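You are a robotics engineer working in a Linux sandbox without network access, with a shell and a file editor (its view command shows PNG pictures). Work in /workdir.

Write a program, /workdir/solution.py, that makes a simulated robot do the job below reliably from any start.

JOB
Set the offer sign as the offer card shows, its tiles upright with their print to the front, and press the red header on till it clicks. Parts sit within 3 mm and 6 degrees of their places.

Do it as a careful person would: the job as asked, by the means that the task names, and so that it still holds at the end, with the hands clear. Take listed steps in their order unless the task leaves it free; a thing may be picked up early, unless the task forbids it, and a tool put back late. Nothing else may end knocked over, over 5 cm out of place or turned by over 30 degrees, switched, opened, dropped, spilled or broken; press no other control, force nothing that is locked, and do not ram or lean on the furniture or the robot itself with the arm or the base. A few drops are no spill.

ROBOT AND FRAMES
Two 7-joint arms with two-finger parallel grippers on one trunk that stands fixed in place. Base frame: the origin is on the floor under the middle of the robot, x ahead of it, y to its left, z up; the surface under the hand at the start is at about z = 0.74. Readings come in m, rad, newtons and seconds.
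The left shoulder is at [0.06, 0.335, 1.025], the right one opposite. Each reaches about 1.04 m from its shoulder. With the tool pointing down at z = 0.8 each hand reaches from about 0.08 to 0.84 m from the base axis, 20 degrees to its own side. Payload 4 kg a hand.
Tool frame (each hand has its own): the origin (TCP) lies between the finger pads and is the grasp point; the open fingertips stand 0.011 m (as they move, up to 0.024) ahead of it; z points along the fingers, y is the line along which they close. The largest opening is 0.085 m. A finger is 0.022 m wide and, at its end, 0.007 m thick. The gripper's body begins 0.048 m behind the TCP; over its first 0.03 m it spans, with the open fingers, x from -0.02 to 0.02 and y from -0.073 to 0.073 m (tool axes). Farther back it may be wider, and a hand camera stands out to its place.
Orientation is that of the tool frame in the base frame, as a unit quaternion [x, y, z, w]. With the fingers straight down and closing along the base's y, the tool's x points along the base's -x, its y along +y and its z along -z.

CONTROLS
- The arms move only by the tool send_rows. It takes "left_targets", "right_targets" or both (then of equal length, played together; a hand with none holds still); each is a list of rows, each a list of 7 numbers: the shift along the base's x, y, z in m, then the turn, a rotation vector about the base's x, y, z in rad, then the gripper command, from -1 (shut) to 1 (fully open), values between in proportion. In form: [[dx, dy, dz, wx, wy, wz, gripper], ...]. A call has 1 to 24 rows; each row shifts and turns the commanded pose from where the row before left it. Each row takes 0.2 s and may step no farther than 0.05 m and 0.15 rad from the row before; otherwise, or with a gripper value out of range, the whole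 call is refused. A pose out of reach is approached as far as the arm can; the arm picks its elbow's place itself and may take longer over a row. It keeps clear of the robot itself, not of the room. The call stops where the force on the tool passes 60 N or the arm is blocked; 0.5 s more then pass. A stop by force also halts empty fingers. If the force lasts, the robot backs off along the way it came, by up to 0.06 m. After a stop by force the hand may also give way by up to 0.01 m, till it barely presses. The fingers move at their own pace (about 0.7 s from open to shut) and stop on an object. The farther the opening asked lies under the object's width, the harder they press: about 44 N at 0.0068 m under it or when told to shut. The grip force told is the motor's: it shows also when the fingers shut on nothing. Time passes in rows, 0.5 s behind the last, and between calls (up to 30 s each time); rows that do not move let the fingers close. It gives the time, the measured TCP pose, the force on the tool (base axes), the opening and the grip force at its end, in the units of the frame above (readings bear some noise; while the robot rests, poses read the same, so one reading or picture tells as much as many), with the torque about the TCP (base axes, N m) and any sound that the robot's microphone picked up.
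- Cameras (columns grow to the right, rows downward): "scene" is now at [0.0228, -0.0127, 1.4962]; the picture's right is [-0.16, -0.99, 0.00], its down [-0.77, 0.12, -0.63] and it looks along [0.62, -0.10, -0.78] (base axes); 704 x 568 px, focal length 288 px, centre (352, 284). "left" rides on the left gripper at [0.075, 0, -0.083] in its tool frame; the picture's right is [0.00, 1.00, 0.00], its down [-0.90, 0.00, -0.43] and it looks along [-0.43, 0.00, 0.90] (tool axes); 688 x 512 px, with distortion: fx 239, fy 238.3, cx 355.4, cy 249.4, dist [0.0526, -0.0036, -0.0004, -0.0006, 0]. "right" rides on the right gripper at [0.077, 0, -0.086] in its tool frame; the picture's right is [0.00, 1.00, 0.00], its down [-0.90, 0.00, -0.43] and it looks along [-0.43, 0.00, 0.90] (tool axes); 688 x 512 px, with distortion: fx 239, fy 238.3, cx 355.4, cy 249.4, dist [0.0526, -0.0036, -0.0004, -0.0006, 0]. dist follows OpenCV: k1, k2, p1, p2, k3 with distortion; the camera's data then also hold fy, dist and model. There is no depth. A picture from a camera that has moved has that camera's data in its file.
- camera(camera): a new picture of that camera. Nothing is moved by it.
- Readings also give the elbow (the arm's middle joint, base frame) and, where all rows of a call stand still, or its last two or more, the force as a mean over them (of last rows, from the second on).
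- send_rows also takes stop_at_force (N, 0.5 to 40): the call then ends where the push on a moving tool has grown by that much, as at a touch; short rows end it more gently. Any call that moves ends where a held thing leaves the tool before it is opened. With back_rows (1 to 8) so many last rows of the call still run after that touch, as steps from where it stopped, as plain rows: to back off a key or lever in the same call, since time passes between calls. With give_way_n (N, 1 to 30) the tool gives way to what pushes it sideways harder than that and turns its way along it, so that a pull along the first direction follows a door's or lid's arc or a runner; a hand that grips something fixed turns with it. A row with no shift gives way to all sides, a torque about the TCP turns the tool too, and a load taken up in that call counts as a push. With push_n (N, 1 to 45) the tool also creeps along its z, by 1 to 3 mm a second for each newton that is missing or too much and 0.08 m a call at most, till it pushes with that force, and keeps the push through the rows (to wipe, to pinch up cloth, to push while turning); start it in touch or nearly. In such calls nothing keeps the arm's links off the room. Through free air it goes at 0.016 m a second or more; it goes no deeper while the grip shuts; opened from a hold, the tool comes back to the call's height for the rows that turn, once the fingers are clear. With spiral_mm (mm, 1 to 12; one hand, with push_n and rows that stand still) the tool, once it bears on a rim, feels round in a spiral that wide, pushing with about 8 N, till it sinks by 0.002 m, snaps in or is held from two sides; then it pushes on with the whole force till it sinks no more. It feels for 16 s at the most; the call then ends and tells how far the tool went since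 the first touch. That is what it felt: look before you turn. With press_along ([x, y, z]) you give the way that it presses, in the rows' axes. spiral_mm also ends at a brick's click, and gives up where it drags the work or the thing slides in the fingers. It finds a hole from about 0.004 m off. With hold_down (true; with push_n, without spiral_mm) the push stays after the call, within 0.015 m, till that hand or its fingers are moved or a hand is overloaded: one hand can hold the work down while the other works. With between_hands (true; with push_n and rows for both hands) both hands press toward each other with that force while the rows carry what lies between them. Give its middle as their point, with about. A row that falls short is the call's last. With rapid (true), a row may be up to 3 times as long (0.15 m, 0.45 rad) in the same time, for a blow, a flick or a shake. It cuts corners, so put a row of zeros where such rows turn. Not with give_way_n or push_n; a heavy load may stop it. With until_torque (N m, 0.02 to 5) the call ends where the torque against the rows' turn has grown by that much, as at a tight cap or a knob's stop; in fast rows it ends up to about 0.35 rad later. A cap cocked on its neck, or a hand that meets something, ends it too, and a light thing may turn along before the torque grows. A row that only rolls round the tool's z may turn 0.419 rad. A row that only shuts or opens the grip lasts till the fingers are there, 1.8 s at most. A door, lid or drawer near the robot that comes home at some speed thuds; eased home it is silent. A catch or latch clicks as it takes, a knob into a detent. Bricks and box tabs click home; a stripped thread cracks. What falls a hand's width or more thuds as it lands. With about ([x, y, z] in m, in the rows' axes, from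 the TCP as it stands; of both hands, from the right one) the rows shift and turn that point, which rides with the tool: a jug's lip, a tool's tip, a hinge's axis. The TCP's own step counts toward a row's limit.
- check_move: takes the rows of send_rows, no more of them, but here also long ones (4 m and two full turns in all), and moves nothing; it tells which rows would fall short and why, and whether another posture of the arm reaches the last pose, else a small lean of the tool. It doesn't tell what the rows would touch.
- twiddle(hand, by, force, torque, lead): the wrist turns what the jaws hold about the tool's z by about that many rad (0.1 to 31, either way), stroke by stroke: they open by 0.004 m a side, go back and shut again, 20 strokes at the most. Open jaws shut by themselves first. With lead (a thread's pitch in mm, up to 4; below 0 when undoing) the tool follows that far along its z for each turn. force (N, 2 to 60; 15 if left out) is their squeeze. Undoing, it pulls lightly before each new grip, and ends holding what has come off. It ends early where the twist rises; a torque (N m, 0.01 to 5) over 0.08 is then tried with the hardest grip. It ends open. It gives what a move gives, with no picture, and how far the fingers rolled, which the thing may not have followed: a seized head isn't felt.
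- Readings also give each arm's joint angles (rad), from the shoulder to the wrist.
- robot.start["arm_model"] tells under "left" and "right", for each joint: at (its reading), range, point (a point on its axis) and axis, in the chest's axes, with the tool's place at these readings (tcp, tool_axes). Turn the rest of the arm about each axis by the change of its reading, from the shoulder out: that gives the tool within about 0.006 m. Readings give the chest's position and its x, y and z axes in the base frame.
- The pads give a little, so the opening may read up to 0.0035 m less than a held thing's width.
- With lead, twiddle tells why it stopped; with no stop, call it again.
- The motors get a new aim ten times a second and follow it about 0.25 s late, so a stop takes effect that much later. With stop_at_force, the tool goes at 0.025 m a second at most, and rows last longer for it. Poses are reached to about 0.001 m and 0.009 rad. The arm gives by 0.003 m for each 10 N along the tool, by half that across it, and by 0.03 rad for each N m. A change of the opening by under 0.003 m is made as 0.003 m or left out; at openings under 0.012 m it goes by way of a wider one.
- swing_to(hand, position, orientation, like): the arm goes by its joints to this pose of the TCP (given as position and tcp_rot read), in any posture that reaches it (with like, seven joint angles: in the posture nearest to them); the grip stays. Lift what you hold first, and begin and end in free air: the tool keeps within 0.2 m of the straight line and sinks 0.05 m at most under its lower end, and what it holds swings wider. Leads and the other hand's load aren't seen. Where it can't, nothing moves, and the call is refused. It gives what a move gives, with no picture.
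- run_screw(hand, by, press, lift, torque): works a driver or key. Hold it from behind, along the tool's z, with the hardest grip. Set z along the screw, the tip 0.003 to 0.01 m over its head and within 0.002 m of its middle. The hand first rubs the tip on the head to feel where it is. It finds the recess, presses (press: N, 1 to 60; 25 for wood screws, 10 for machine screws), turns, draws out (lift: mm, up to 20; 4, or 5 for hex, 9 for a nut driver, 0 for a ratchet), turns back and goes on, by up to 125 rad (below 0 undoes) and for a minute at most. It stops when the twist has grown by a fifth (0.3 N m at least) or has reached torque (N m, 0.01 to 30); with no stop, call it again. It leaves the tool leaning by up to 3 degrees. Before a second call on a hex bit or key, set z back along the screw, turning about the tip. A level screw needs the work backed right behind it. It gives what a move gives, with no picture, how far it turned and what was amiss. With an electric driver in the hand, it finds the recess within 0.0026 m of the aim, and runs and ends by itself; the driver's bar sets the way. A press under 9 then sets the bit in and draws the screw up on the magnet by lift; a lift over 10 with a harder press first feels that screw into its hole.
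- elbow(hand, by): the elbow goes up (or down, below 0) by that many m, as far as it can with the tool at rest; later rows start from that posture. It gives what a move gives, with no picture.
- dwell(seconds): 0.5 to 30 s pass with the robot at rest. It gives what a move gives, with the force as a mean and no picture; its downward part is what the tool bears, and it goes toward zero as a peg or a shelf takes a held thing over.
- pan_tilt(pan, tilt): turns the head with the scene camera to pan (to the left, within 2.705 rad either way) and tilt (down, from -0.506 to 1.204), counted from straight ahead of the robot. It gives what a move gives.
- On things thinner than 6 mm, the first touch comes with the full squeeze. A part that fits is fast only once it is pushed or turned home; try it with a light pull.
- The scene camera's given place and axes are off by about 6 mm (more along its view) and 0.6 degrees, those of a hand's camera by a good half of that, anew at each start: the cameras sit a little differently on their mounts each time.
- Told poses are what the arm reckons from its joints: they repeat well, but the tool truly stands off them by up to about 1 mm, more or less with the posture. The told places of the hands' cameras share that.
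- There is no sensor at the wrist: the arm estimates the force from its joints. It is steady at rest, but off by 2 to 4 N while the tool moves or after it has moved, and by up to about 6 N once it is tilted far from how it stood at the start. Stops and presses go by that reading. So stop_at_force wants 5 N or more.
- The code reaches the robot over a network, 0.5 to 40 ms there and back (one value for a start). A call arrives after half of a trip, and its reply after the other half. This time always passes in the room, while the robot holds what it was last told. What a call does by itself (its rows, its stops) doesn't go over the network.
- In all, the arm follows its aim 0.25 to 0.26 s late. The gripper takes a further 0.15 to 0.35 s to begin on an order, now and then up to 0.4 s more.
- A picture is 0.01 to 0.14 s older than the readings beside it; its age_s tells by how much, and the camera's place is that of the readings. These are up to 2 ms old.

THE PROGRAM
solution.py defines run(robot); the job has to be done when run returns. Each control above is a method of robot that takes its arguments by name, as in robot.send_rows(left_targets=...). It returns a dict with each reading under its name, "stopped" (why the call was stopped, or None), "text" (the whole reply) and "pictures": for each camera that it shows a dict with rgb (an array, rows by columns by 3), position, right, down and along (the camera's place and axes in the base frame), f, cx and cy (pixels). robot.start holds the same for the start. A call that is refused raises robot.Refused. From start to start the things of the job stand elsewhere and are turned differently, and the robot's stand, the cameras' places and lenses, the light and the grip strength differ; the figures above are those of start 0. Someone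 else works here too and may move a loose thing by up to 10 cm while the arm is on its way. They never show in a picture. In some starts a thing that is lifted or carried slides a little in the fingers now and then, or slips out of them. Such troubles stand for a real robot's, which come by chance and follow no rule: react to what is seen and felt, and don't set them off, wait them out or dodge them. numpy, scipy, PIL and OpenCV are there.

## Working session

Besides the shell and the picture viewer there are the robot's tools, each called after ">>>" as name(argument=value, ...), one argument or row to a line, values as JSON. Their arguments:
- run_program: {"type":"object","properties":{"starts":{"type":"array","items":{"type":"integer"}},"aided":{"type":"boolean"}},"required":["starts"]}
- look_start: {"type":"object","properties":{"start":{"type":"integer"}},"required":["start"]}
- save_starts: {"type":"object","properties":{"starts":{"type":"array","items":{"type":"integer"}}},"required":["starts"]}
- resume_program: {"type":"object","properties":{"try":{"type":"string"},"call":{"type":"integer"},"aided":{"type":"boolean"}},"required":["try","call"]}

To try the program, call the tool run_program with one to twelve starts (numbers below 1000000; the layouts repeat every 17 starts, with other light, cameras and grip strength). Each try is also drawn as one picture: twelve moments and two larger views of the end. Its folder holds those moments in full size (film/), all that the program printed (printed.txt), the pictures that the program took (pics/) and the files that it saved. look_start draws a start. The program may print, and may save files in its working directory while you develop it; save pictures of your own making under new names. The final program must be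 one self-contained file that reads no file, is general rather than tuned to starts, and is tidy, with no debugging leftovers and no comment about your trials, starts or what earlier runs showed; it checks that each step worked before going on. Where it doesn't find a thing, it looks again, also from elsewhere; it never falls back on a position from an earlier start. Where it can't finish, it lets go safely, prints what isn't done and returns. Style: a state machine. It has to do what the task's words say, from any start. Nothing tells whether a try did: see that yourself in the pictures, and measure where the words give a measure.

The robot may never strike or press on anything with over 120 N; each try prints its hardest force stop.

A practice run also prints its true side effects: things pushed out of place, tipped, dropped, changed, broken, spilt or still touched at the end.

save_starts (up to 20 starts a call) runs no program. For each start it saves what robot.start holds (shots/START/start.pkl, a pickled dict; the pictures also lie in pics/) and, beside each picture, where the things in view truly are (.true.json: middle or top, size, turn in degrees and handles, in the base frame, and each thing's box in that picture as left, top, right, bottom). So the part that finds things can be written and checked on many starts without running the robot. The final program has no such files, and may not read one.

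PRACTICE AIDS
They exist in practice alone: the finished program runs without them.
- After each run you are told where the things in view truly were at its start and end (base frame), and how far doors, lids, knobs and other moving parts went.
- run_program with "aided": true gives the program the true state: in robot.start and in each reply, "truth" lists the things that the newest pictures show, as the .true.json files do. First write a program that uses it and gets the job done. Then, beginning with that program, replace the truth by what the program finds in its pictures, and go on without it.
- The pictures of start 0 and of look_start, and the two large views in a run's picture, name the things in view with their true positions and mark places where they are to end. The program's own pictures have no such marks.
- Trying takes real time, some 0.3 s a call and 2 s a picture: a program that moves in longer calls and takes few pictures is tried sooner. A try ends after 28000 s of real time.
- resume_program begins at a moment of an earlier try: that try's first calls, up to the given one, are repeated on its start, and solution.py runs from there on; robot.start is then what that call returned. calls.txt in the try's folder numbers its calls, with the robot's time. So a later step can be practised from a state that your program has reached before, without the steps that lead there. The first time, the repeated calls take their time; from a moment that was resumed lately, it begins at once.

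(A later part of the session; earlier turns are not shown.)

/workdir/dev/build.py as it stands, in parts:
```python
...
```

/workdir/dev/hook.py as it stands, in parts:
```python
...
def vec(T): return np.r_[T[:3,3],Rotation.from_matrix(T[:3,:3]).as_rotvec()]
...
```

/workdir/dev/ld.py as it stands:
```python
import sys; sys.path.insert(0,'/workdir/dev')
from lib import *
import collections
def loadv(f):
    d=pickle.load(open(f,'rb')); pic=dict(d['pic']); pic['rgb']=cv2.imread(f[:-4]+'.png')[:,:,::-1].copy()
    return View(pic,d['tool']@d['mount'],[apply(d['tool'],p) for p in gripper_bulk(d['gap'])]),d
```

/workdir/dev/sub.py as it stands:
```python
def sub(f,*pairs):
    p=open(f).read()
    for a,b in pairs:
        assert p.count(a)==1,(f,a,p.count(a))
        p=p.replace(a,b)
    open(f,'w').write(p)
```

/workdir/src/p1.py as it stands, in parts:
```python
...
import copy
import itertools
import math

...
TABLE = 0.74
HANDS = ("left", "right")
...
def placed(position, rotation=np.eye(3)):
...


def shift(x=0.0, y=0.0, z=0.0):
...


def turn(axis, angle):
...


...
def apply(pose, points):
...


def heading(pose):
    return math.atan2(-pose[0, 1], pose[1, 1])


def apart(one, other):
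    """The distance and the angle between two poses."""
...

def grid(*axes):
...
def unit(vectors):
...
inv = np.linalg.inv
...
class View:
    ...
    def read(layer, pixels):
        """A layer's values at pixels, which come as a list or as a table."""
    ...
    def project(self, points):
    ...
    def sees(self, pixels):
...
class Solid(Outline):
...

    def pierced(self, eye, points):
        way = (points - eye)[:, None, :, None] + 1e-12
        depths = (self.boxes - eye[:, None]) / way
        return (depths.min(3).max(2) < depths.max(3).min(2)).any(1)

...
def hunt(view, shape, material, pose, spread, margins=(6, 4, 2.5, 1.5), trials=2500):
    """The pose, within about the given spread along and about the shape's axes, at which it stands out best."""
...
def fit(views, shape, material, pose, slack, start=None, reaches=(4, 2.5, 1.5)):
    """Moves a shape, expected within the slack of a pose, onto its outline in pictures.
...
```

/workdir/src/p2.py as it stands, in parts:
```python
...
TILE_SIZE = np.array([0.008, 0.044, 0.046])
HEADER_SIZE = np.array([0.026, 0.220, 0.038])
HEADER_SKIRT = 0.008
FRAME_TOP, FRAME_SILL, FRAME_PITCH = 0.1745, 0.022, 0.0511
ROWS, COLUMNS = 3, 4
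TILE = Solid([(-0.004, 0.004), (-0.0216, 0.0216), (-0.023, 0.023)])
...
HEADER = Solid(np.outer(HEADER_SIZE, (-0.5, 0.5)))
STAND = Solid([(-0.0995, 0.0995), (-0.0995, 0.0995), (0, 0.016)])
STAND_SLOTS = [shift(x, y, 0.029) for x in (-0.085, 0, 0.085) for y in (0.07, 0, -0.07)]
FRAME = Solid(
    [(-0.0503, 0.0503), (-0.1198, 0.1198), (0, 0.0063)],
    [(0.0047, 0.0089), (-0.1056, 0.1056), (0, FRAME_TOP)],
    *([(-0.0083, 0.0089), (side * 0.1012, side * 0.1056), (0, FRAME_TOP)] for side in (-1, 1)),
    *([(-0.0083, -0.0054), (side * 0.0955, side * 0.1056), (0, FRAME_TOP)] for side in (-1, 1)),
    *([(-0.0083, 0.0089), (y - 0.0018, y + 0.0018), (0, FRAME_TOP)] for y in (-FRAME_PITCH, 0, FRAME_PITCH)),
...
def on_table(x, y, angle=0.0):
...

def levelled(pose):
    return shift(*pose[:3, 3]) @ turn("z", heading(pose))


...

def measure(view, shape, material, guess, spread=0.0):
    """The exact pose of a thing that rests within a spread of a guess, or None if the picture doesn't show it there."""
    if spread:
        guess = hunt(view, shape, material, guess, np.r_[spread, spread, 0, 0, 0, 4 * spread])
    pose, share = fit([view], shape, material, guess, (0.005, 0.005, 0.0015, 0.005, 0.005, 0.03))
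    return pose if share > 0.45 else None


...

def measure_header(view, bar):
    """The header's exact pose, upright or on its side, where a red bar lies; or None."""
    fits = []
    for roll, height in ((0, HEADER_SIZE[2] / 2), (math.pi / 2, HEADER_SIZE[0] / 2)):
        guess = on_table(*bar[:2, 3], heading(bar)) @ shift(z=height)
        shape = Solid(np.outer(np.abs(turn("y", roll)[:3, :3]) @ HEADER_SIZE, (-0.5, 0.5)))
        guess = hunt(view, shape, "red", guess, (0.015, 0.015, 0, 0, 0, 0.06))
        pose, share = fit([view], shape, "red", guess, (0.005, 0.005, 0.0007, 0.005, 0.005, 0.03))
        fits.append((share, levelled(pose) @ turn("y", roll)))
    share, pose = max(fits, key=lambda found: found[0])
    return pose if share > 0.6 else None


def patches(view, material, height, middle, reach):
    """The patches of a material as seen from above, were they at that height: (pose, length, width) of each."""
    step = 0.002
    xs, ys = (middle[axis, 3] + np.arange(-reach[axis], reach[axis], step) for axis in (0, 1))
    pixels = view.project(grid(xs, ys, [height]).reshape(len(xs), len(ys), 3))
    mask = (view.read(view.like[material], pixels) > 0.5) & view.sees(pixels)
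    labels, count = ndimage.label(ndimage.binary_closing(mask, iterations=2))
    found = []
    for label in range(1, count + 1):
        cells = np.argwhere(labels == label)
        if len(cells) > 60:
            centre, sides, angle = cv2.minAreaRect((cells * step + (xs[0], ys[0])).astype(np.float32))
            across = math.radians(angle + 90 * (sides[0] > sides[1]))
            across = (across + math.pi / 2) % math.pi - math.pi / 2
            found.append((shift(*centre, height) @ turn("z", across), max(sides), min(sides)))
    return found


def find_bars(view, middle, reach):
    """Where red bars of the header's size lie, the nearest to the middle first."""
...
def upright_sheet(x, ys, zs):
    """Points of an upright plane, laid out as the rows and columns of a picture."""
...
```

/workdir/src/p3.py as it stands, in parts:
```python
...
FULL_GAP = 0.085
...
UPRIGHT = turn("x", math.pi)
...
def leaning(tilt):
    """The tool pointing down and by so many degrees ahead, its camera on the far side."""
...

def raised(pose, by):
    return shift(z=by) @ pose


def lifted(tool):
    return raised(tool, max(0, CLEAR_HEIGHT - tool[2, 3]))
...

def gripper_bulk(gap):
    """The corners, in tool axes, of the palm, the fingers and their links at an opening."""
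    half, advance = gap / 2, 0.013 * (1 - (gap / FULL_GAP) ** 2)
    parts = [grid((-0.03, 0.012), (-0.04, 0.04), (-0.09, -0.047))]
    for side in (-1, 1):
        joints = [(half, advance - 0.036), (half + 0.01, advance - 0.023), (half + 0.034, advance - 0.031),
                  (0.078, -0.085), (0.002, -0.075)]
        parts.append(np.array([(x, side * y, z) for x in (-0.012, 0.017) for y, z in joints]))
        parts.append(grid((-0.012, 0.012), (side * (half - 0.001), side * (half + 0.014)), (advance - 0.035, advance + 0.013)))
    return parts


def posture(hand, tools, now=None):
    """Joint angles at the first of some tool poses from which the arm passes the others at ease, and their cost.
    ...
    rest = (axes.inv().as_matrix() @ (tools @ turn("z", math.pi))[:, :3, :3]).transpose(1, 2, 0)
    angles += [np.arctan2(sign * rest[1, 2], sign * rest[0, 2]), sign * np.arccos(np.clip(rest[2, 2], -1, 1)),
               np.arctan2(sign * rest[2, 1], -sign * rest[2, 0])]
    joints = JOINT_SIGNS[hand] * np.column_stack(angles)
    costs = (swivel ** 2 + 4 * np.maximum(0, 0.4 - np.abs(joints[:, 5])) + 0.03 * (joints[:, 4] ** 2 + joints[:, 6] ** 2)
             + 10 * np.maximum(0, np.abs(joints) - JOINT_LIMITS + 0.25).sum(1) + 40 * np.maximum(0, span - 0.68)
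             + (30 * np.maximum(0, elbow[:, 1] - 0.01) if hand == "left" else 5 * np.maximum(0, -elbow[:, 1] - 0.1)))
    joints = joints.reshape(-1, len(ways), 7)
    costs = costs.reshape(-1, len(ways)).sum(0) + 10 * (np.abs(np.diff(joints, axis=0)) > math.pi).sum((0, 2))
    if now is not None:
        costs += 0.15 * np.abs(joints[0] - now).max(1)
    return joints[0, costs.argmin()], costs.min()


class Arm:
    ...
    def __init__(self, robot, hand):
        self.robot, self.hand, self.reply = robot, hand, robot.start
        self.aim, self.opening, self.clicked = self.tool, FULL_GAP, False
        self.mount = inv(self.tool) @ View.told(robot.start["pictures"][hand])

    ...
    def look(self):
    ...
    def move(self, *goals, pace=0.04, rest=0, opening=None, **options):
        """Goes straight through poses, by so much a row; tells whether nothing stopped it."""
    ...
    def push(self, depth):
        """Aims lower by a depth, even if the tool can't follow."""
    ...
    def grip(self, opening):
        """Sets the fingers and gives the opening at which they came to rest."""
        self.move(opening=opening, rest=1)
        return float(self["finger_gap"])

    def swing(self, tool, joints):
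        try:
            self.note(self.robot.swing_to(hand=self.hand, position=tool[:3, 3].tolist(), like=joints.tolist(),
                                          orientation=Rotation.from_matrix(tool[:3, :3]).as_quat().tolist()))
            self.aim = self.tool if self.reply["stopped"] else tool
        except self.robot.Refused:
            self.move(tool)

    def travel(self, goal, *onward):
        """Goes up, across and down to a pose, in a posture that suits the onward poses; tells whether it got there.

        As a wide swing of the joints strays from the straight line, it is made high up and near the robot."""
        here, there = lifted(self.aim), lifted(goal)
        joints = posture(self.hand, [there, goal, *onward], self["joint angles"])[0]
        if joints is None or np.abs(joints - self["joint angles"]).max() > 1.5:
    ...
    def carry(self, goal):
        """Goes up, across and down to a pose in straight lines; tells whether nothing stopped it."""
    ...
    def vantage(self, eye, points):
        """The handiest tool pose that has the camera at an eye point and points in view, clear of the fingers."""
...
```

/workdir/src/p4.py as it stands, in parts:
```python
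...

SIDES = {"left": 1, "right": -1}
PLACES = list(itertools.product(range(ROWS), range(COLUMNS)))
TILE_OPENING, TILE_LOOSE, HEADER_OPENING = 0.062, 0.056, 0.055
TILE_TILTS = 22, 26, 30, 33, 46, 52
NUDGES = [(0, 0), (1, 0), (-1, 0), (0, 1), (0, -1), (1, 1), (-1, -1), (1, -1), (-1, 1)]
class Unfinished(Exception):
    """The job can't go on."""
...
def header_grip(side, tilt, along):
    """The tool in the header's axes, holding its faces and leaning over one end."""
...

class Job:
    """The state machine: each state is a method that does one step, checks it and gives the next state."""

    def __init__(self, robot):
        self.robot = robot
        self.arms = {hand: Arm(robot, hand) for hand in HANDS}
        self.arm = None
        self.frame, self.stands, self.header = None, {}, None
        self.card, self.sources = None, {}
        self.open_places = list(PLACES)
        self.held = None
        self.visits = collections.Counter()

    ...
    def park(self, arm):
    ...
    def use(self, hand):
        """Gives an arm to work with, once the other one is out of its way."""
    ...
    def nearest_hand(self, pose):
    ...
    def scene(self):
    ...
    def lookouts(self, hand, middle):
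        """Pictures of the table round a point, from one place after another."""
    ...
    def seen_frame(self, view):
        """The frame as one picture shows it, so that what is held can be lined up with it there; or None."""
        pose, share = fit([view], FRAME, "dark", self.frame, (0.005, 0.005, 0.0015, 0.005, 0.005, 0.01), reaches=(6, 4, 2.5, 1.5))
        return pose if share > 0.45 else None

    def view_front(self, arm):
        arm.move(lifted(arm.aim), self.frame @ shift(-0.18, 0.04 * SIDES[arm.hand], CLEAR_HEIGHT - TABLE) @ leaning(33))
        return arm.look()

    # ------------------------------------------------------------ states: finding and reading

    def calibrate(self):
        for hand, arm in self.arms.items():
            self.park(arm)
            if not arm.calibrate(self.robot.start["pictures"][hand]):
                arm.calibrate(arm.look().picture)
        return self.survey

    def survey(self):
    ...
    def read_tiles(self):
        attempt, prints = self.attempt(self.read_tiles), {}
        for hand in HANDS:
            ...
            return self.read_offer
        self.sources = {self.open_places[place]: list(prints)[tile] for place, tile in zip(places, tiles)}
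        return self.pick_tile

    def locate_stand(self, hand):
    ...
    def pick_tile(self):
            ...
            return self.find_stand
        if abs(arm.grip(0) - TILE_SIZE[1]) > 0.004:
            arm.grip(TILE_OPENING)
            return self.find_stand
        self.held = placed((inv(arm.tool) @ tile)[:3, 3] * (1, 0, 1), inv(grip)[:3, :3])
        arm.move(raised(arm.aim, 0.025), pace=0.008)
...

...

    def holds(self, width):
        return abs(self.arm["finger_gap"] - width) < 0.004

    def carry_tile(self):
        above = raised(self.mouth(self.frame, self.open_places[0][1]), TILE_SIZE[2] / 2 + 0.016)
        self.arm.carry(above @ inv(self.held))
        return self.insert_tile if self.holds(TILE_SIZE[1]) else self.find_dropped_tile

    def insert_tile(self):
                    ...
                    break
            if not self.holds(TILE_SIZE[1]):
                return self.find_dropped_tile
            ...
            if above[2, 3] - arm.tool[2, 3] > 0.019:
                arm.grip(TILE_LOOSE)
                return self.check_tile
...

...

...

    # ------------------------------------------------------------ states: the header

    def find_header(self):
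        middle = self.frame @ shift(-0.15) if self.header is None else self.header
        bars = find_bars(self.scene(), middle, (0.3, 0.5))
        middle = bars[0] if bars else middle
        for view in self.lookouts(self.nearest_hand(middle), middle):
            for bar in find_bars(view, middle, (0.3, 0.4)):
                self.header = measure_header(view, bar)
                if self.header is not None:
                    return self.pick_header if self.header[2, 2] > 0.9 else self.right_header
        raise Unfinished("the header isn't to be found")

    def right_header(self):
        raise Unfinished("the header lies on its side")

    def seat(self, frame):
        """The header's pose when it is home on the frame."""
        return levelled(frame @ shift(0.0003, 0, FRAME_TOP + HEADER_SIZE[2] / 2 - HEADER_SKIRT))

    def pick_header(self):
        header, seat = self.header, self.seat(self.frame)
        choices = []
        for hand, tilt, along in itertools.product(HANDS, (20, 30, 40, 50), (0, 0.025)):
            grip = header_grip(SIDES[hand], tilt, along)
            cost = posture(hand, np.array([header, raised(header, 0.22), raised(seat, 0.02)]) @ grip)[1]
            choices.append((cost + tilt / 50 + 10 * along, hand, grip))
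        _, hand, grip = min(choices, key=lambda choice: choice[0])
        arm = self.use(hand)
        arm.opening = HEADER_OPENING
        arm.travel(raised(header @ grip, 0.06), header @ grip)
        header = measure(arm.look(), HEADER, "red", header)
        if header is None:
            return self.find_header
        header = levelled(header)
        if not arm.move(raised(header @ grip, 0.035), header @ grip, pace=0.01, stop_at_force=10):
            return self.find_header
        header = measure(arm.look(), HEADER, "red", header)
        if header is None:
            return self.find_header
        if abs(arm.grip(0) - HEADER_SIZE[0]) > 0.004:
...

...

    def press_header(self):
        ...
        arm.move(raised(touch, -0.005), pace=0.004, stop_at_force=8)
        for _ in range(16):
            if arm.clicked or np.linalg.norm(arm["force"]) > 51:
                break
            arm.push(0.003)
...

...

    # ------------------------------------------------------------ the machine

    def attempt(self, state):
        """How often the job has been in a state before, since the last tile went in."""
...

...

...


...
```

View /workdir/pics/a.png

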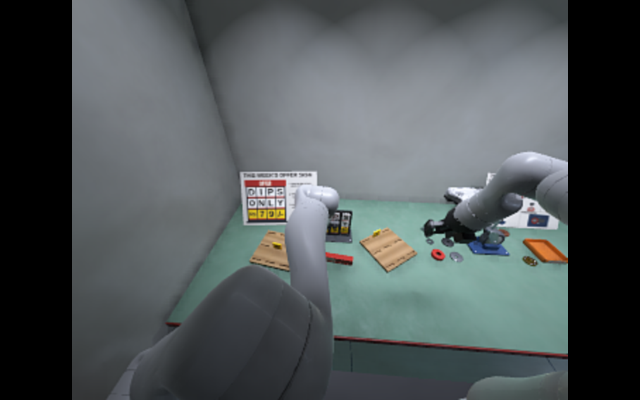

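```bash
cd /workdir && cp -r src dev/src_011 && python3 - <<'E'
import sys; sys.path.insert(0,'dev')
from sub import sub
sub('src/p1.py',('''    def pierced(self, eye, points):''','''    def distance(self, points):
        """About how far the nearest of some points is from the boxes; below 0 if it is inside."""
        points = points[:, None]
        return np.maximum(self.boxes[..., 0] - points, points - self.boxes[..., 1]).max(2).min()

    def pierced(self, eye, points):'''))
p=open('src/p2.py').read()
a=p.index('def measure_header'); b=p.index('def patches')
p=p[:a]+'''def measure_header(view, bar):
    """The exact pose of the header, standing or lying, where a red bar is seen; or None."""
    fits = []
    for roll, lift in itertools.product((0, math.pi / 2), (0, PLATE)):
        guess = on_table(*bar[:2, 3], heading(bar)) @ turn("y", roll)
        guess = raised(guess, lift + half_height(guess, HEADER_SIZE))
        guess = hunt(view, HEADER, "red", guess, in_own_axes(guess, (0.015, 0.015, 0, 0, 0, 0.06)))
        pose, share = fit([view], HEADER, "red", guess, in_own_axes(guess, (0.005, 0.005, 0.0015, 0.02, 0.02, 0.03)))
        fits.append((share - 10 * lift, pose))
    share, pose = max(fits, key=lambda found: found[0])
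    return pose if share > 0.45 else None


def orient_header(view, pose):
    """Tells the header's top from its open side by the lettering, which sits nearer the top; None if that isn't seen."""
    facing = unit((inv(pose) @ view.pose)[:3, 3])[0]
    ys, zs = np.arange(-0.08, 0.081, 0.002), np.arange(-0.016, 0.0161, 0.001)
    pixels = view.project(apply(pose, upright_sheet(np.sign(facing) * HEADER_SIZE[0] / 2, ys, zs)))
    colours = view.read(view.image, pixels) + 8
    pale = colours[..., 1] / colours[..., 0]
    ink = np.maximum(0, pale[:, np.abs(ys) < 0.022].mean(1) - pale[:, np.abs(ys) > 0.04].mean(1) - 0.05)
    offset = ink @ zs / (ink.sum() + 1e-6)
    if abs(facing) < 0.35 or ink.max() < 0.08 or abs(offset) < 0.0015 or not view.sees(pixels).all():
        return None
    return pose if offset > 0 else pose @ turn("y", math.pi)


'''+p[b:]
open('src/p2.py','w').write(p)
sub('src/p2.py',
('FRAME_TOP, FRAME_SILL, FRAME_PITCH = 0.1745, 0.022, 0.0511','FRAME_TOP, FRAME_SILL, FRAME_PITCH, PLATE = 0.1745, 0.022, 0.0511, 0.0063'),
('(-0.1198, 0.1198), (0, 0.0063)]','(-0.1198, 0.1198), (0, PLATE)]'),
('''def levelled(pose):
    return shift(*pose[:3, 3]) @ turn("z", heading(pose))
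''','''def righted(pose):
    """A pose turned about its y by so many quarters that its z points up."""
    return max((pose @ turn("y", quarters * math.pi / 2) for quarters in range(4)), key=lambda turned: turned[2, 2])


def levelled(pose):
    """The nearest pose that rests squarely on a level surface."""
    return shift(*pose[:3, 3]) @ turn("z", heading(pose)) @ inv(righted(pose)) @ pose


def half_height(pose, size):
    return np.abs(levelled(pose)[2, :3]) @ size / 2


def settled(pose, size):
    """A measured pose made level, and set down on the table if it is that near."""
    above = pose[2, 3] - half_height(pose, size) - TABLE
    return raised(levelled(pose), -above * (above < 0.003))


def in_own_axes(pose, spread):
    """A spread along and about two level axes and the upright one, in the axes of a thing that may lie on its side."""
    return (np.reshape(spread, (2, 3)) @ np.abs(inv(righted(pose)) @ pose)[:3, :3]).ravel()
'''),
('''def measure(view, shape, material, guess, spread=0.0):
    """The exact pose of a thing that rests within a spread of a guess, or None if the picture doesn't show it there."""
    if spread:
        guess = hunt(view, shape, material, guess, np.r_[spread, spread, 0, 0, 0, 4 * spread])
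    pose, share = fit([view], shape, material, guess, (0.005, 0.005, 0.0015, 0.005, 0.005, 0.03))
''','''def measure(view, shape, material, guess):
    """The exact pose of a thing that rests close to a guess, or None if the picture doesn't show it there."""
    pose, share = fit([view], shape, material, guess, in_own_axes(guess, (0.005, 0.005, 0.0015, 0.005, 0.005, 0.03)))
'''))
sub('src/p3.py',
('''def raised(pose, by):
    return shift(z=by) @ pose


''',''),
('''def gripper_bulk(gap):
    """The corners, in tool axes, of the palm, the fingers and their links at an opening."""
    half, advance = gap / 2, 0.013 * (1 - (gap / FULL_GAP) ** 2)
''','''def fingertips(gap):
    """How far the fingertips stand ahead of the tool's origin at an opening."""
    return 0.024 - 0.013 * (gap / FULL_GAP) ** 2


def gripper_bulk(gap):
    """The corners, in tool axes, of the palm, the fingers and their links at an opening."""
    half, tips = gap / 2, fingertips(gap)
'''),
('''        joints = [(half, advance - 0.036), (half + 0.01, advance - 0.023), (half + 0.034, advance - 0.031),
                  (0.078, -0.085), (0.002, -0.075)]
''','''        joints = [(half, tips - 0.047), (half + 0.01, tips - 0.034), (half + 0.034, tips - 0.042), (0.078, -0.085), (0.002, -0.075)]
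'''),
('''(advance - 0.035, advance + 0.013)))
    return parts
''','''(tips - 0.046, tips + 0.002)))
    return parts


@functools.lru_cache
def hand_points(gap):
    """Points, in tool axes, that fill the gripper, its camera and the wrist."""
    parts = gripper_bulk(gap) + [grid((0.02, 0.1), (-0.045, 0.045), (-0.125, -0.065)),
                                 grid((-0.045, 0.045), (-0.045, 0.045), (-0.2, -0.09))]
    return np.array([one + share * (other - one) for part in parts for one, other in itertools.combinations(part, 2)
                     for share in np.linspace(0, 1, 6)])
'''),
('''    costs = costs.reshape(-1, len(ways)).sum(0) + 10 * (np.abs(np.diff(joints, axis=0)) > math.pi).sum((0, 2))
''','''    jumps = np.abs(np.diff(joints, axis=0)).max(2, initial=0)
    costs = costs.reshape(-1, len(ways)).sum(0) + (0.1 * jumps + 10 * (jumps > math.pi)).sum(0)
'''))
sub('src/p1.py',('import itertools\n','import functools\nimport itertools\n'),
('''def heading(pose):''','''def raised(pose, by):
    return shift(z=by) @ pose


def heading(pose):'''))

p=open('src/p4.py').read()
a=p.index('    # ------------------------------------------------------------ states: the header'); b=p.index('    # ------------------------------------------------------------ the machine')
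p=p[:a]+'''    # ------------------------------------------------------------ states: the header

    def seat(self, frame):
        """The header's pose when it is home on the frame."""
        return levelled(frame @ shift(0.0003, 0, FRAME_TOP + HEADER_SIZE[2] / 2 - HEADER_SKIRT))

    def find_header(self):
        middle = self.frame @ shift(-0.15)
        bars = find_bars(self.scene(), middle, (0.35, 0.6))
        middle = bars[0] if bars else middle
        for view in self.lookouts(self.nearest_hand(middle), middle):
            for bar in find_bars(view, middle, (0.35, 0.5)):
                header = measure_header(view, bar)
                if header is not None:
                    self.header = orient_header(view, header)
                    if self.header is None:
                        self.header = self.read_header(header)
                    return self.find_header if self.header is None else self.pick_header
        self.robot.pan_tilt(pan=0, tilt=0.85 + 0.1 * (self.attempt(self.find_header) % 3))
        return self.find_header

    def read_header(self, header):
        """The header's pose with its top told from its open side, by looks from either side; or None."""
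        arm, flat = self.arm, righted(header)
        for eye in sorted(apply(flat, grid((-0.15, 0.15), (0, 0.08), [0.2])), key=lambda eye: eye[0]):
            tool = arm.vantage(eye, apply(flat, grid([0], (-0.12, 0.12), [0])))
            if tool is not None and self.clearance(tool, arm.opening) > 0.02 and arm.travel(tool):
                view = arm.look()
                pose = measure(view, HEADER, "red", header)
                pose = None if pose is None else orient_header(view, pose)
                if pose is not None:
                    return pose
        return None

    def header_plans(self):
        """The ways to get the header onto the frame: (cost, its pose, hand, grip, the other hand's grip or None)."""
        above, found = raised(self.seat(self.frame), 0.02), settled(self.header, HEADER_SIZE)
        for hand, tilt in itertools.product(HANDS, (20, 30, 40, 50)):
            side = SIDES[hand]
            for header in (found, found @ turn("z", math.pi)):
                if header[2, 2] > 0.9:
                    for along in (0, 0.025, -0.025):
                        grip = header_grip(side, tilt, along)
                        cost = posture(hand, np.array([header, raised(header, 0.22), above]) @ grip)[1]
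                        yield cost + tilt / 50 + 10 * abs(along), header, hand, grip, None
                elif tilt > 20:
                    final = header_grip(side, tilt, 0.03)
                    grip = plumb_grip(header, HEADER_SIZE, shift(y=-0.025 * side) @ turn("z", -side * math.pi / 2))
                    cost = (posture(OTHER[hand], np.array([header, raised(header, 0.22)]) @ grip)[1]
                            + posture(hand, above @ final)[1])
                    yield cost + tilt / 50, header, OTHER[hand], grip, final

    def pick_header(self):
        for cost, header, hand, grip, final in sorted(self.header_plans(), key=lambda plan: plan[0]):
            width = np.abs(grip[:3, 1]) @ HEADER_SIZE
            if cost < 12 and self.clearance(header @ grip, round(width + 0.02, 3)) > 0.003:
                break
        else:
            return self.drag_header
        arm = self.use(hand)
        arm.opening = width + 0.02
        arm.travel(raised(header @ grip, 0.06), header @ grip)
        header = measure(arm.look(), HEADER, "red", header)
        if header is None:
            return self.find_header
        header = settled(header, HEADER_SIZE)
        if not arm.move(raised(header @ grip, 0.035), header @ grip, pace=0.01, stop_at_force=10):
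            return self.find_header
        header = measure(arm.look(), HEADER, "red", header)
        if header is None or not arm.take(width):
            return self.find_header
        self.held = inv(arm.tool) @ settled(header, HEADER_SIZE)
        arm.move(raised(arm.aim, 0.02), pace=0.008)
        self.final_grip = final
        return self.set_header if final is None else self.turn_header

    def drag_header(self):
        self.drag(self.header, HEADER_SIZE, (0, 0.05, -0.05))
        return self.find_header

    def turn_header(self):
        above = raised(self.seat(self.frame), 0.02)
        if not self.hand_over(self.final_grip, HEADER_SIZE[0], above):
            return self.find_header
        self.arm.travel(self.hover() @ inv(self.held), above @ inv(self.held))
        return self.set_header

    def hover(self):
        """Where the header is held for a look at it and the frame together."""
        return self.seat(self.frame) @ shift(-0.1, 0, HEADER_SKIRT + 0.02)

    def check_held_header(self, view):
        slack = (0.001, 0.008, 0.005, 0.08, 0.005, 0.01)
        header, share = fit([view], HEADER, "red", self.arm.tool @ self.held, slack, reaches=(8, 4, 2.5, 1.5))
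        if share < 0.6:
            start = hunt(view, HEADER, "red", self.arm.tool @ self.held, (0, 0.02, 0.015, 0.4, 0, 0))
            header, share = fit([view], HEADER, "red", start, slack)
        if share > 0.45:
            self.held = inv(self.arm.tool) @ header

    def set_header(self):
        arm = self.arm
        arm.carry(self.hover() @ inv(self.held))
        if not arm.holds():
            return self.find_header
        view = arm.look()
        self.check_held_header(view)
        frame = self.seen_frame(view)
        seat = self.seat(self.frame if frame is None else frame)
        arm.move(self.hover() @ inv(self.held))
        arm.clicked = False
        for nudge in NUDGES[:1] + NUDGES:
            arm.move(raised(seat, HEADER_SKIRT + 0.02) @ inv(self.held), pace=0.02)
            if not arm.holds():
                return self.check_header
            self.check_held_header(arm.look())
            seated = seat @ shift(*0.0015 * np.array(nudge)) @ inv(self.held)
            arm.move(raised(seated, HEADER_SKIRT + 0.02), raised(seated, HEADER_SKIRT + 0.004), pace=0.01)
            if arm.holds():
                arm.move(raised(seated, -0.004), pace=0.003, stop_at_force=10)
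            if not arm.holds() or arm.tool[2, 3] - seated[2, 3] < HEADER_SKIRT - 0.005:
                arm.release()
                arm.move(raised(arm.aim, 0.05))
                return self.check_header
        raise Unfinished("the header doesn't go onto the frame")

    def check_header(self):
        view = self.view_front(self.arm)
        frame = self.seen_frame(view)
        seat = self.seat(self.frame if frame is None else frame)
        start = hunt(view, HEADER, "red", raised(seat, 0.004), (0.008, 0.03, 0.006, 0.04, 0, 0.05))
        header, share = fit([view], HEADER, "red", start, (0.003, 0.005, 0.003, 0.03, 0.02, 0.03))
        if share < 0.5:
            return self.find_header
        distance, angle = apart(header, seat)
        if distance > 0.004 or angle > 0.025:
            self.header, self.pressed = header, False
            return self.pick_header
        return None if self.pressed else self.press_header

    def press_header(self):
        arm = self.arm
        touch = self.seat(self.frame) @ shift(0.009, 0, HEADER_SIZE[2] / 2 + 0.006) @ leaning(33) @ shift(z=-fingertips(0))
        arm.opening = 0
        arm.travel(raised(touch, 0.02))
        if not arm.move(raised(touch, -0.006), pace=0.004, stop_at_force=8):
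            while not arm.clicked and not arm.reply["stopped"] * (arm.aim[2, 3] < 0) and touch[2, 3] - arm.aim[2, 3] < 0.055:
                if np.linalg.norm(arm["force"]) > 51 or touch[2, 3] - arm.tool[2, 3] > 0.008:
                    break
                arm.push(0.003)
            self.pressed = arm.clicked or (np.linalg.norm(arm["force"]) > 48 and self.attempt(self.press_header) > 0)
        arm.move(raised(touch, 0.03), pace=0.01)
        arm.grip(FULL_GAP)
        return self.check_header

'''+p[b:]
open('src/p4.py','w').write(p)
sub('src/p4.py',
('''            while not arm.clicked and not arm.reply["stopped"] * (arm.aim[2, 3] < 0) and touch[2, 3] - arm.aim[2, 3] < 0.055:
                if np.linalg.norm(arm["force"]) > 51 or touch[2, 3] - arm.tool[2, 3] > 0.008:
''','''            for _ in range(16):
                if arm.clicked or np.linalg.norm(arm["force"]) > 51 or touch[2, 3] - arm.tool[2, 3] > 0.008:
'''),
('''SIDES = {"left": 1, "right": -1}
''','''SIDES, OTHER = {"left": 1, "right": -1}, {"left": "right", "right": "left"}
'''),
('TILE_OPENING, TILE_LOOSE, HEADER_OPENING = 0.062, 0.056, 0.055','TILE_OPENING = 0.062'),
('''class Job:
''','''def plumb_grip(pose, size, offset):
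    """The tool in the axes of a thing that lies at a pose, pointing straight down, the fingertips just above its underside."""
    grip = inv(pose) @ righted(pose) @ offset @ shift(z=0.001 - half_height(pose, size)) @ UPRIGHT
    return grip @ shift(z=-fingertips(np.abs(grip[:3, 1]) @ size))


class Job:
'''),
('''        self.held = None
''','''        self.standing = set()
        self.held, self.final_grip, self.pressed = None, None, False
'''),
('''    # ------------------------------------------------------------ states: finding and reading
''','''    def clearance(self, tool, opening):
        """How far the hand at a pose stays from the frame, the stands and the tiles in them."""
        points = apply(tool @ shift(z=-0.002), hand_points(opening))
        things = [(FRAME, self.frame)] + [(STAND, stand) for stand in self.stands.values()]
        things += [(TILE, self.stands[side] @ STAND_SLOTS[slot]) for side, slot in self.standing]
        return min(shape.distance(apply(inv(pose), points)) for shape, pose in things)

    # ------------------------------------------------------------ things that lie badly

    def drag(self, pose, size, spots):
        """Draws a thing with a fingertip toward the free table before the frame; spots along its y may be touched."""
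        choices = []
        for hand, spot, tilt, yaw in itertools.product(HANDS, spots, (0, 25, 45), range(-90, 91, 45)):
            top = (righted(pose) @ shift(0, spot, half_height(pose, size)))[:3, 3]
            corner = shift(0.011 * (tilt > 0), 0, -fingertips(0))
            tool = shift(*top) @ turn("z", math.radians(yaw)) @ leaning(tilt) @ corner
            cost = posture(hand, [lifted(tool), tool])[1] + 20 * abs(spot) - 100 * min(self.clearance(tool, 0), 0.015)
            if cost < 10 and self.clearance(raised(tool, 0.005), 0) > 0.003:
                choices.append((cost, hand, tool))
        if not choices:
            raise Unfinished("a part lies where the fingers can't get at it")
        _, hand, tool = min(choices, key=lambda choice: choice[0])
        arm, way = self.use(hand), (self.frame @ shift(-0.2))[:2, 3] - pose[:2, 3]
        arm.opening = 0
        arm.travel(raised(tool, 0.02), tool)
        if not arm.move(raised(tool, -0.006), pace=0.004, stop_at_force=6):
            arm.push(0.006)
            arm.move(shift(*unit(way) * min(0.1, np.linalg.norm(way))) @ arm.aim, pace=0.008)
        arm.move(raised(arm.tool, 0.04))

    def hand_over(self, grip, width, onward):
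        """The other hand takes the held thing by a grip that suits an onward pose of it; tells whether it has it."""
        giver, taker = self.arm, self.arms[OTHER[self.arm.hand]]
        grips = {giver.hand: inv(self.held), taker.hand: grip}
        facing = Rotation.align_vectors([(0, 1, 0)], [grips["right"][:3, 2] - grips["left"][:3, 2]])[0].as_matrix()
        choices = []
        for x, roll in itertools.product((0.45, 0.52), range(0, 360, 15)):
            pose = shift(x, self.frame[1, 3] / 2, 1.04) @ turn("y", math.radians(roll)) @ placed((0, 0, 0), facing)
            cost = (posture(giver.hand, pose @ grips[giver.hand], giver["joint angles"])[1]
                    + posture(taker.hand, [pose @ grip @ shift(z=-0.08), pose @ grip, onward @ grip])[1]
                    + sum(5 * max(0, (pose @ tool)[2, 2]) for tool in grips.values()))
            choices.append((cost, pose))
        pose = min(choices, key=lambda choice: choice[0])[1]
        given, taken = pose @ grips[giver.hand], pose @ grip
        giver.travel(shift(y=0.1 * SIDES[giver.hand]) @ given, given)
        taker.opening = width + 0.02
        taker.travel(shift(y=0.12 * SIDES[taker.hand]) @ taken @ shift(z=-0.08), taken, onward @ grip)
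        giver.move(given)
        taker.move(taken @ shift(z=-0.08))
        taker.look()
        if giver.holds() and taker.move(taken @ shift(z=-0.04), taken, pace=0.01, stop_at_force=10):
            taker.look()
            taker.take(width)
        else:
            taker.move(taken @ shift(z=-0.08))
        if not taker.holds():
            taker.move(taken @ shift(z=-0.08))
            self.park(taker)
            self.put_down(giver)
            return False
        self.held = inv(taker.tool) @ giver.tool @ self.held
        giver.release()
        giver.move(given @ shift(z=-0.08), shift(y=0.12 * SIDES[giver.hand]) @ given @ shift(z=-0.08))
        self.use(taker.hand)
        return taker.holds()

    def put_down(self, arm):
        """Sets whatever an arm holds down on the table before the frame."""
        if arm.holds():
            thing = levelled(arm.tool @ self.held)
            thing[:3, 3] = (self.frame @ shift(-0.2, 0, 0.06))[:3, 3]
            arm.travel(thing @ inv(self.held))
            arm.move(raised(arm.aim, -0.06), pace=0.005, stop_at_force=8)
            arm.release()
            arm.move(raised(arm.aim, 0.05))

    # ------------------------------------------------------------ states: finding and reading
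'''),
('''        self.sources = {self''','''        self.standing = {source for source, shown in prints.items() if shown.inked}
        self.sources = {self'''),
('''        if abs(arm.grip(0) - TILE_SIZE[1]) > 0.004:
            arm.grip(TILE_OPENING)
            return self.find_stand
''','''        if not arm.take(TILE_SIZE[1]):
            return self.find_stand
        self.standing.discard((side, slot))
'''),
('''    def holds(self, width):
        return abs(self.arm["finger_gap"] - width) < 0.004

''',''),
('self.insert_tile if self.holds(TILE_SIZE[1])','self.insert_tile if self.arm.holds()'),
('if not self.holds(TILE_SIZE[1]):','if not arm.holds():'),
('arm.grip(TILE_LOOSE)','arm.release(0.012)'),
)
sub('src/p3.py',
('''        self.aim, self.opening, self.clicked = self.tool, FULL_GAP, False
''','''        self.aim, self.opening, self.width, self.clicked = self.tool, FULL_GAP, None, False
'''),
('''        """Sets the fingers and gives the opening at which they came to rest."""
        self.move(opening=opening, rest=1)
        return float(self["finger_gap"])
''','''        self.move(opening=opening, rest=1)

    def take(self, width):
        """Shuts the fingers on a thing of a width and tells whether they have it; if not, they open again."""
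        self.width = width
        self.grip(0)
        if not self.holds():
            self.release()
        return self.holds()

    def holds(self):
        return self.width is not None and abs(self["finger_gap"] - self.width) < 0.004

    def release(self, room=0.02):
        self.grip(self.width + room)
        self.width = None
'''))
E
cat > dev/x2.py <<'E'
def skip(job,nxt):
    if nxt.__name__=='read_offer':
        for h in HANDS: job.locate_stand(h)
        job.standing={(h,k) for h in HANDS for k in range(9)}; job.open_places=[]
        return job.find_header
    return nxt
DIVERT=skip
E
python3 dev/build.py dev dev/x2.py; cat > dev/d9.py <<'E'
from ld import *
for f,tr in (('runs/011_start5/v253_find_header_r.pkl',0),('runs/011_start6/v250_find_header_l.pkl',0),('runs/012_start0/v016_peek_l.pkl',0),('runs/012_start0/v020_peek_l.pkl',0)):
    v,d=loadv('/workdir/'+f); mid=d['job']['frame']@shift(-.15)
    for b in find_bars(v,mid,(.35,.5)):
        t=time.time(); h=measure_header(v,b); o=orient_header(v,h); print(f,vec(h),None if o is None else o[:3,2],time.time()-t)
E
cd dev && python3 d9.py
```

```text
1328 lines
runs/011_start5/v253_find_header_r.pkl [ 0.6067 -0.1072  0.751   0.5731  1.4403 -0.6171] [-0.7197  0.6922 -0.0526] 0.21880316734313965
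runs/011_start6/v250_find_header_l.pkl [ 0.5384  0.0256  0.7575  0.0092 -0.0057  0.3932] None 0.20260357856750488
runs/012_start0/v016_peek_l.pkl [ 0.5054 -0.0731  0.7573 -0.013   0.0223  0.4802] [0.0184 0.0177 0.9997] 0.2687811851501465
runs/012_start0/v020_peek_l.pkl [ 0.506  -0.0714  0.7564 -0.0007 -0.0148  0.4707] [-0.0144 -0.0027  0.9999] 0.2577991485595703
```

```bash
cd /workdir && python3 - <<'E'
import sys; sys.path.insert(0,'dev')
from sub import sub
sub('src/p4.py',('''                    self.header = orient_header(view, header)
                    if self.header is None:
                        self.header = self.read_header(header)
''','''                    self.header = self.read_header(header)
'''))
E
python3 dev/build.py dev dev/x2.py
```

```text
1326 lines
```

>>> run_program(
  starts=[5,10,13],
)

```text
start 5: the program ran to its end; ended at 345 s after 144 calls; force stops 0; side effects: none; picture: runs/013_start5/film.png
truly, at the start (base frame, m): letter n tile middle [0.535, 0.272, 0.769], turned -97.0 degrees; figure seven tile middle [0.526, 0.203, 0.769], turned -97.0 degrees; letter s tile middle [0.518, 0.133, 0.769], turned -97.0 degrees; stroke tile middle [0.619, 0.262, 0.769], turned -97.0 degrees; letter d tile middle [0.602, 0.123, 0.769], turned -97.0 degrees; letter l tile middle [0.704, 0.252, 0.769], turned -97.0 degrees; letter p tile middle [0.678, -0.287, 0.769], turned -90.0 degrees; letter y tile middle [0.678, -0.357, 0.769], turned -90.0 degrees; rupee tile middle [0.678, -0.427, 0.769], turned -90.0 degrees; letter i tile middle [0.763, -0.287, 0.769], turned -90.0 degrees; figure nine tile middle [0.763, -0.357, 0.769], turned -90.0 degrees; letter o tile middle [0.763, -0.427, 0.769], turned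 -90.0 degrees; red sign header middle [0.606, -0.107, 0.753], turned -134.0 degrees; figure six tile middle [0.611, 0.193, 0.769], turned -97.0 degrees; tile stand middle [0.611, 0.193, 0.748], turned -97.0 degrees
truly, at the end (base frame, m): letter n tile middle [0.535, 0.272, 0.769], turned -97.0 degrees; figure seven tile middle [0.526, 0.203, 0.769], turned -97.0 degrees; letter s tile middle [0.518, 0.133, 0.769], turned -97.0 degrees; stroke tile middle [0.619, 0.262, 0.769], turned -97.0 degrees; letter d tile middle [0.602, 0.123, 0.769], turned -97.0 degrees; letter l tile middle [0.704, 0.252, 0.769], turned -97.0 degrees; letter p tile middle [0.678, -0.287, 0.769], turned -90.0 degrees; letter y tile middle [0.678, -0.357, 0.769], turned -90.0 degrees; rupee tile middle [0.678, -0.427, 0.769], turned -90.0 degrees; letter i tile middle [0.763, -0.287, 0.769], turned -90.0 degrees; figure nine tile middle [0.763, -0.357, 0.769], turned -90.0 degrees; letter o tile middle [0.763, -0.427, 0.769], turned -90.0 degrees; red sign header middle [0.77, -0.06, 0.925], turned 90.0 degrees; figure six tile middle [0.611, 0.193, 0.769], turned -97.0 degrees; tile stand middle [0.611, 0.193, 0.748], turned -97.0 degrees; red bumper middle [0.67, -0.59, 0.751], turned -90.0 degrees
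The sign is set and the header is on.
t 345.4 calls 144 elb 0.496 cpu 5 #35 drag_header: the force on the tool ; again find_header/0; again pick_header/0; #61 turn_header: the arm was blocked; t; #62 turn_header: the arm was blocked (f; #65 turn_header: the arm was blocked; t; #77 turn_header: the force on the tool ; again find_header/0; again pick_header/0; again turn_header/0; #130 press_header: the force on the tool ; #137 press_header: snap; again check_header/0

start 10: the program ran to its end; ended at 246 s after 119 calls; force stops 0; side effects: none; picture: runs/013_start10/film.png
truly, at the start (base frame, m): letter n tile middle [0.45, 0.223, 0.769], turned -59.0 degrees; figure seven tile middle [0.486, 0.163, 0.769], turned -59.0 degrees; letter s tile middle [0.523, 0.103, 0.769], turned -59.0 degrees; stroke tile middle [0.522, 0.267, 0.769], turned -59.0 degrees; letter d tile middle [0.595, 0.148, 0.769], turned -59.0 degrees; letter l tile middle [0.595, 0.312, 0.769], turned -59.0 degrees; letter p tile middle [0.499, -0.22, 0.769], turned -108.0 degrees; letter y tile middle [0.477, -0.286, 0.769], turned -108.0 degrees; rupee tile middle [0.454, -0.352, 0.769], turned -108.0 degrees; letter i tile middle [0.579, -0.247, 0.769], turned -108.0 degrees; figure nine tile middle [0.557, -0.313, 0.769], turned -108.0 degrees; letter o tile middle [0.535, -0.379, 0.769], turned -108.0 degrees; red sign header middle [0.496, -0.066, 0.753], turned -51.0 degrees; figure six tile middle [0.559, 0.207, 0.769], turned -59.0 degrees; tile stand middle [0.559, 0.207, 0.748], turned -59.0 degrees
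truly, at the end (base frame, m): letter n tile middle [0.45, 0.223, 0.769], turned -59.0 degrees; figure seven tile middle [0.486, 0.163, 0.769], turned -59.0 degrees; letter s tile middle [0.523, 0.103, 0.769], turned -59.0 degrees; stroke tile middle [0.522, 0.267, 0.769], turned -59.0 degrees; letter d tile middle [0.595, 0.148, 0.769], turned -59.0 degrees; letter l tile middle [0.595, 0.312, 0.769], turned -59.0 degrees; letter p tile middle [0.499, -0.22, 0.769], turned -108.0 degrees; letter y tile middle [0.477, -0.286, 0.769], turned -108.0 degrees; rupee tile middle [0.454, -0.352, 0.769], turned -108.0 degrees; letter i tile middle [0.579, -0.247, 0.769], turned -108.0 degrees; figure nine tile middle [0.557, -0.313, 0.769], turned -108.0 degrees; letter o tile middle [0.535, -0.379, 0.769], turned -108.0 degrees; red sign header middle [0.67, -0.06, 0.925], turned -90.0 degrees; figure six tile middle [0.559, 0.207, 0.769], turned -59.0 degrees; tile stand middle [0.559, 0.208, 0.748], turned -59.0 degrees; tile stand middle [0.557, -0.313, 0.748], turned -108.0 degrees
The sign is set and the header is on.
t 245.6 calls 119 elb 0.349 cpu 4 #53 turn_header: the held thing left th; #53 turn_header: thud; again find_header/0; again pick_header/0; again turn_header/0; again set_header/0; #104 press_header: the force on the tool ; #112 press_header: snap; again check_header/0

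start 13: the program ran to its end; ended at 150 s after 80 calls; force stops 0; side effects: none; picture: runs/013_start13/film.png
truly, at the start (base frame, m): letter n tile middle [0.427, 0.291, 0.769], turned -77.0 degrees; figure seven tile middle [0.443, 0.223, 0.769], turned -77.0 degrees; letter s tile middle [0.459, 0.155, 0.769], turned -77.0 degrees; stroke tile middle [0.51, 0.311, 0.769], turned -77.0 degrees; letter d tile middle [0.542, 0.175, 0.769], turned -77.0 degrees; letter l tile middle [0.592, 0.33, 0.769], turned -77.0 degrees; letter p tile middle [0.548, -0.186, 0.769], turned -107.0 degrees; letter y tile middle [0.528, -0.253, 0.769], turned -107.0 degrees; rupee tile middle [0.508, -0.32, 0.769], turned -107.0 degrees; letter i tile middle [0.629, -0.211, 0.769], turned -107.0 degrees; figure nine tile middle [0.609, -0.278, 0.769], turned -107.0 degrees; letter o tile middle [0.589, -0.345, 0.769], turned -107.0 degrees; red sign header middle [0.508, -0.032, 0.753], turned -136.0 degrees; figure six tile middle [0.526, 0.243, 0.769], turned -77.0 degrees; tile stand middle [0.526, 0.243, 0.748], turned -77.0 degrees
truly, at the end (base frame, m): letter n tile middle [0.427, 0.291, 0.769], turned -77.0 degrees; figure seven tile middle [0.443, 0.223, 0.769], turned -77.0 degrees; letter s tile middle [0.459, 0.155, 0.769], turned -77.0 degrees; stroke tile middle [0.51, 0.311, 0.769], turned -77.0 degrees; letter d tile middle [0.542, 0.175, 0.769], turned -77.0 degrees; letter l tile middle [0.592, 0.33, 0.769], turned -77.0 degrees; letter p tile middle [0.548, -0.186, 0.769], turned -107.0 degrees; letter y tile middle [0.528, -0.253, 0.769], turned -107.0 degrees; rupee tile middle [0.508, -0.32, 0.769], turned -107.0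 degrees; letter i tile middle [0.629, -0.211, 0.769], turned -107.0 degrees; figure nine tile middle [0.609, -0.278, 0.769], turned -107.0 degrees; letter o tile middle [0.589, -0.345, 0.769], turned -107.0 degrees; red sign header middle [0.67, -0.01, 0.925], turned 90.0 degrees; figure six tile middle [0.526, 0.243, 0.769], turned -77.0 degrees; tile stand middle [0.526, 0.243, 0.748], turned -77.0 degrees; tile stand middle [0.609, -0.278, 0.748], turned -107.0 degrees
The sign is set and the header is on.
t 149.6 calls 80 elb 0.3288 cpu 3 #66 press_header: the force on the tool ; #73 press_header: snap; again check_header/0
```

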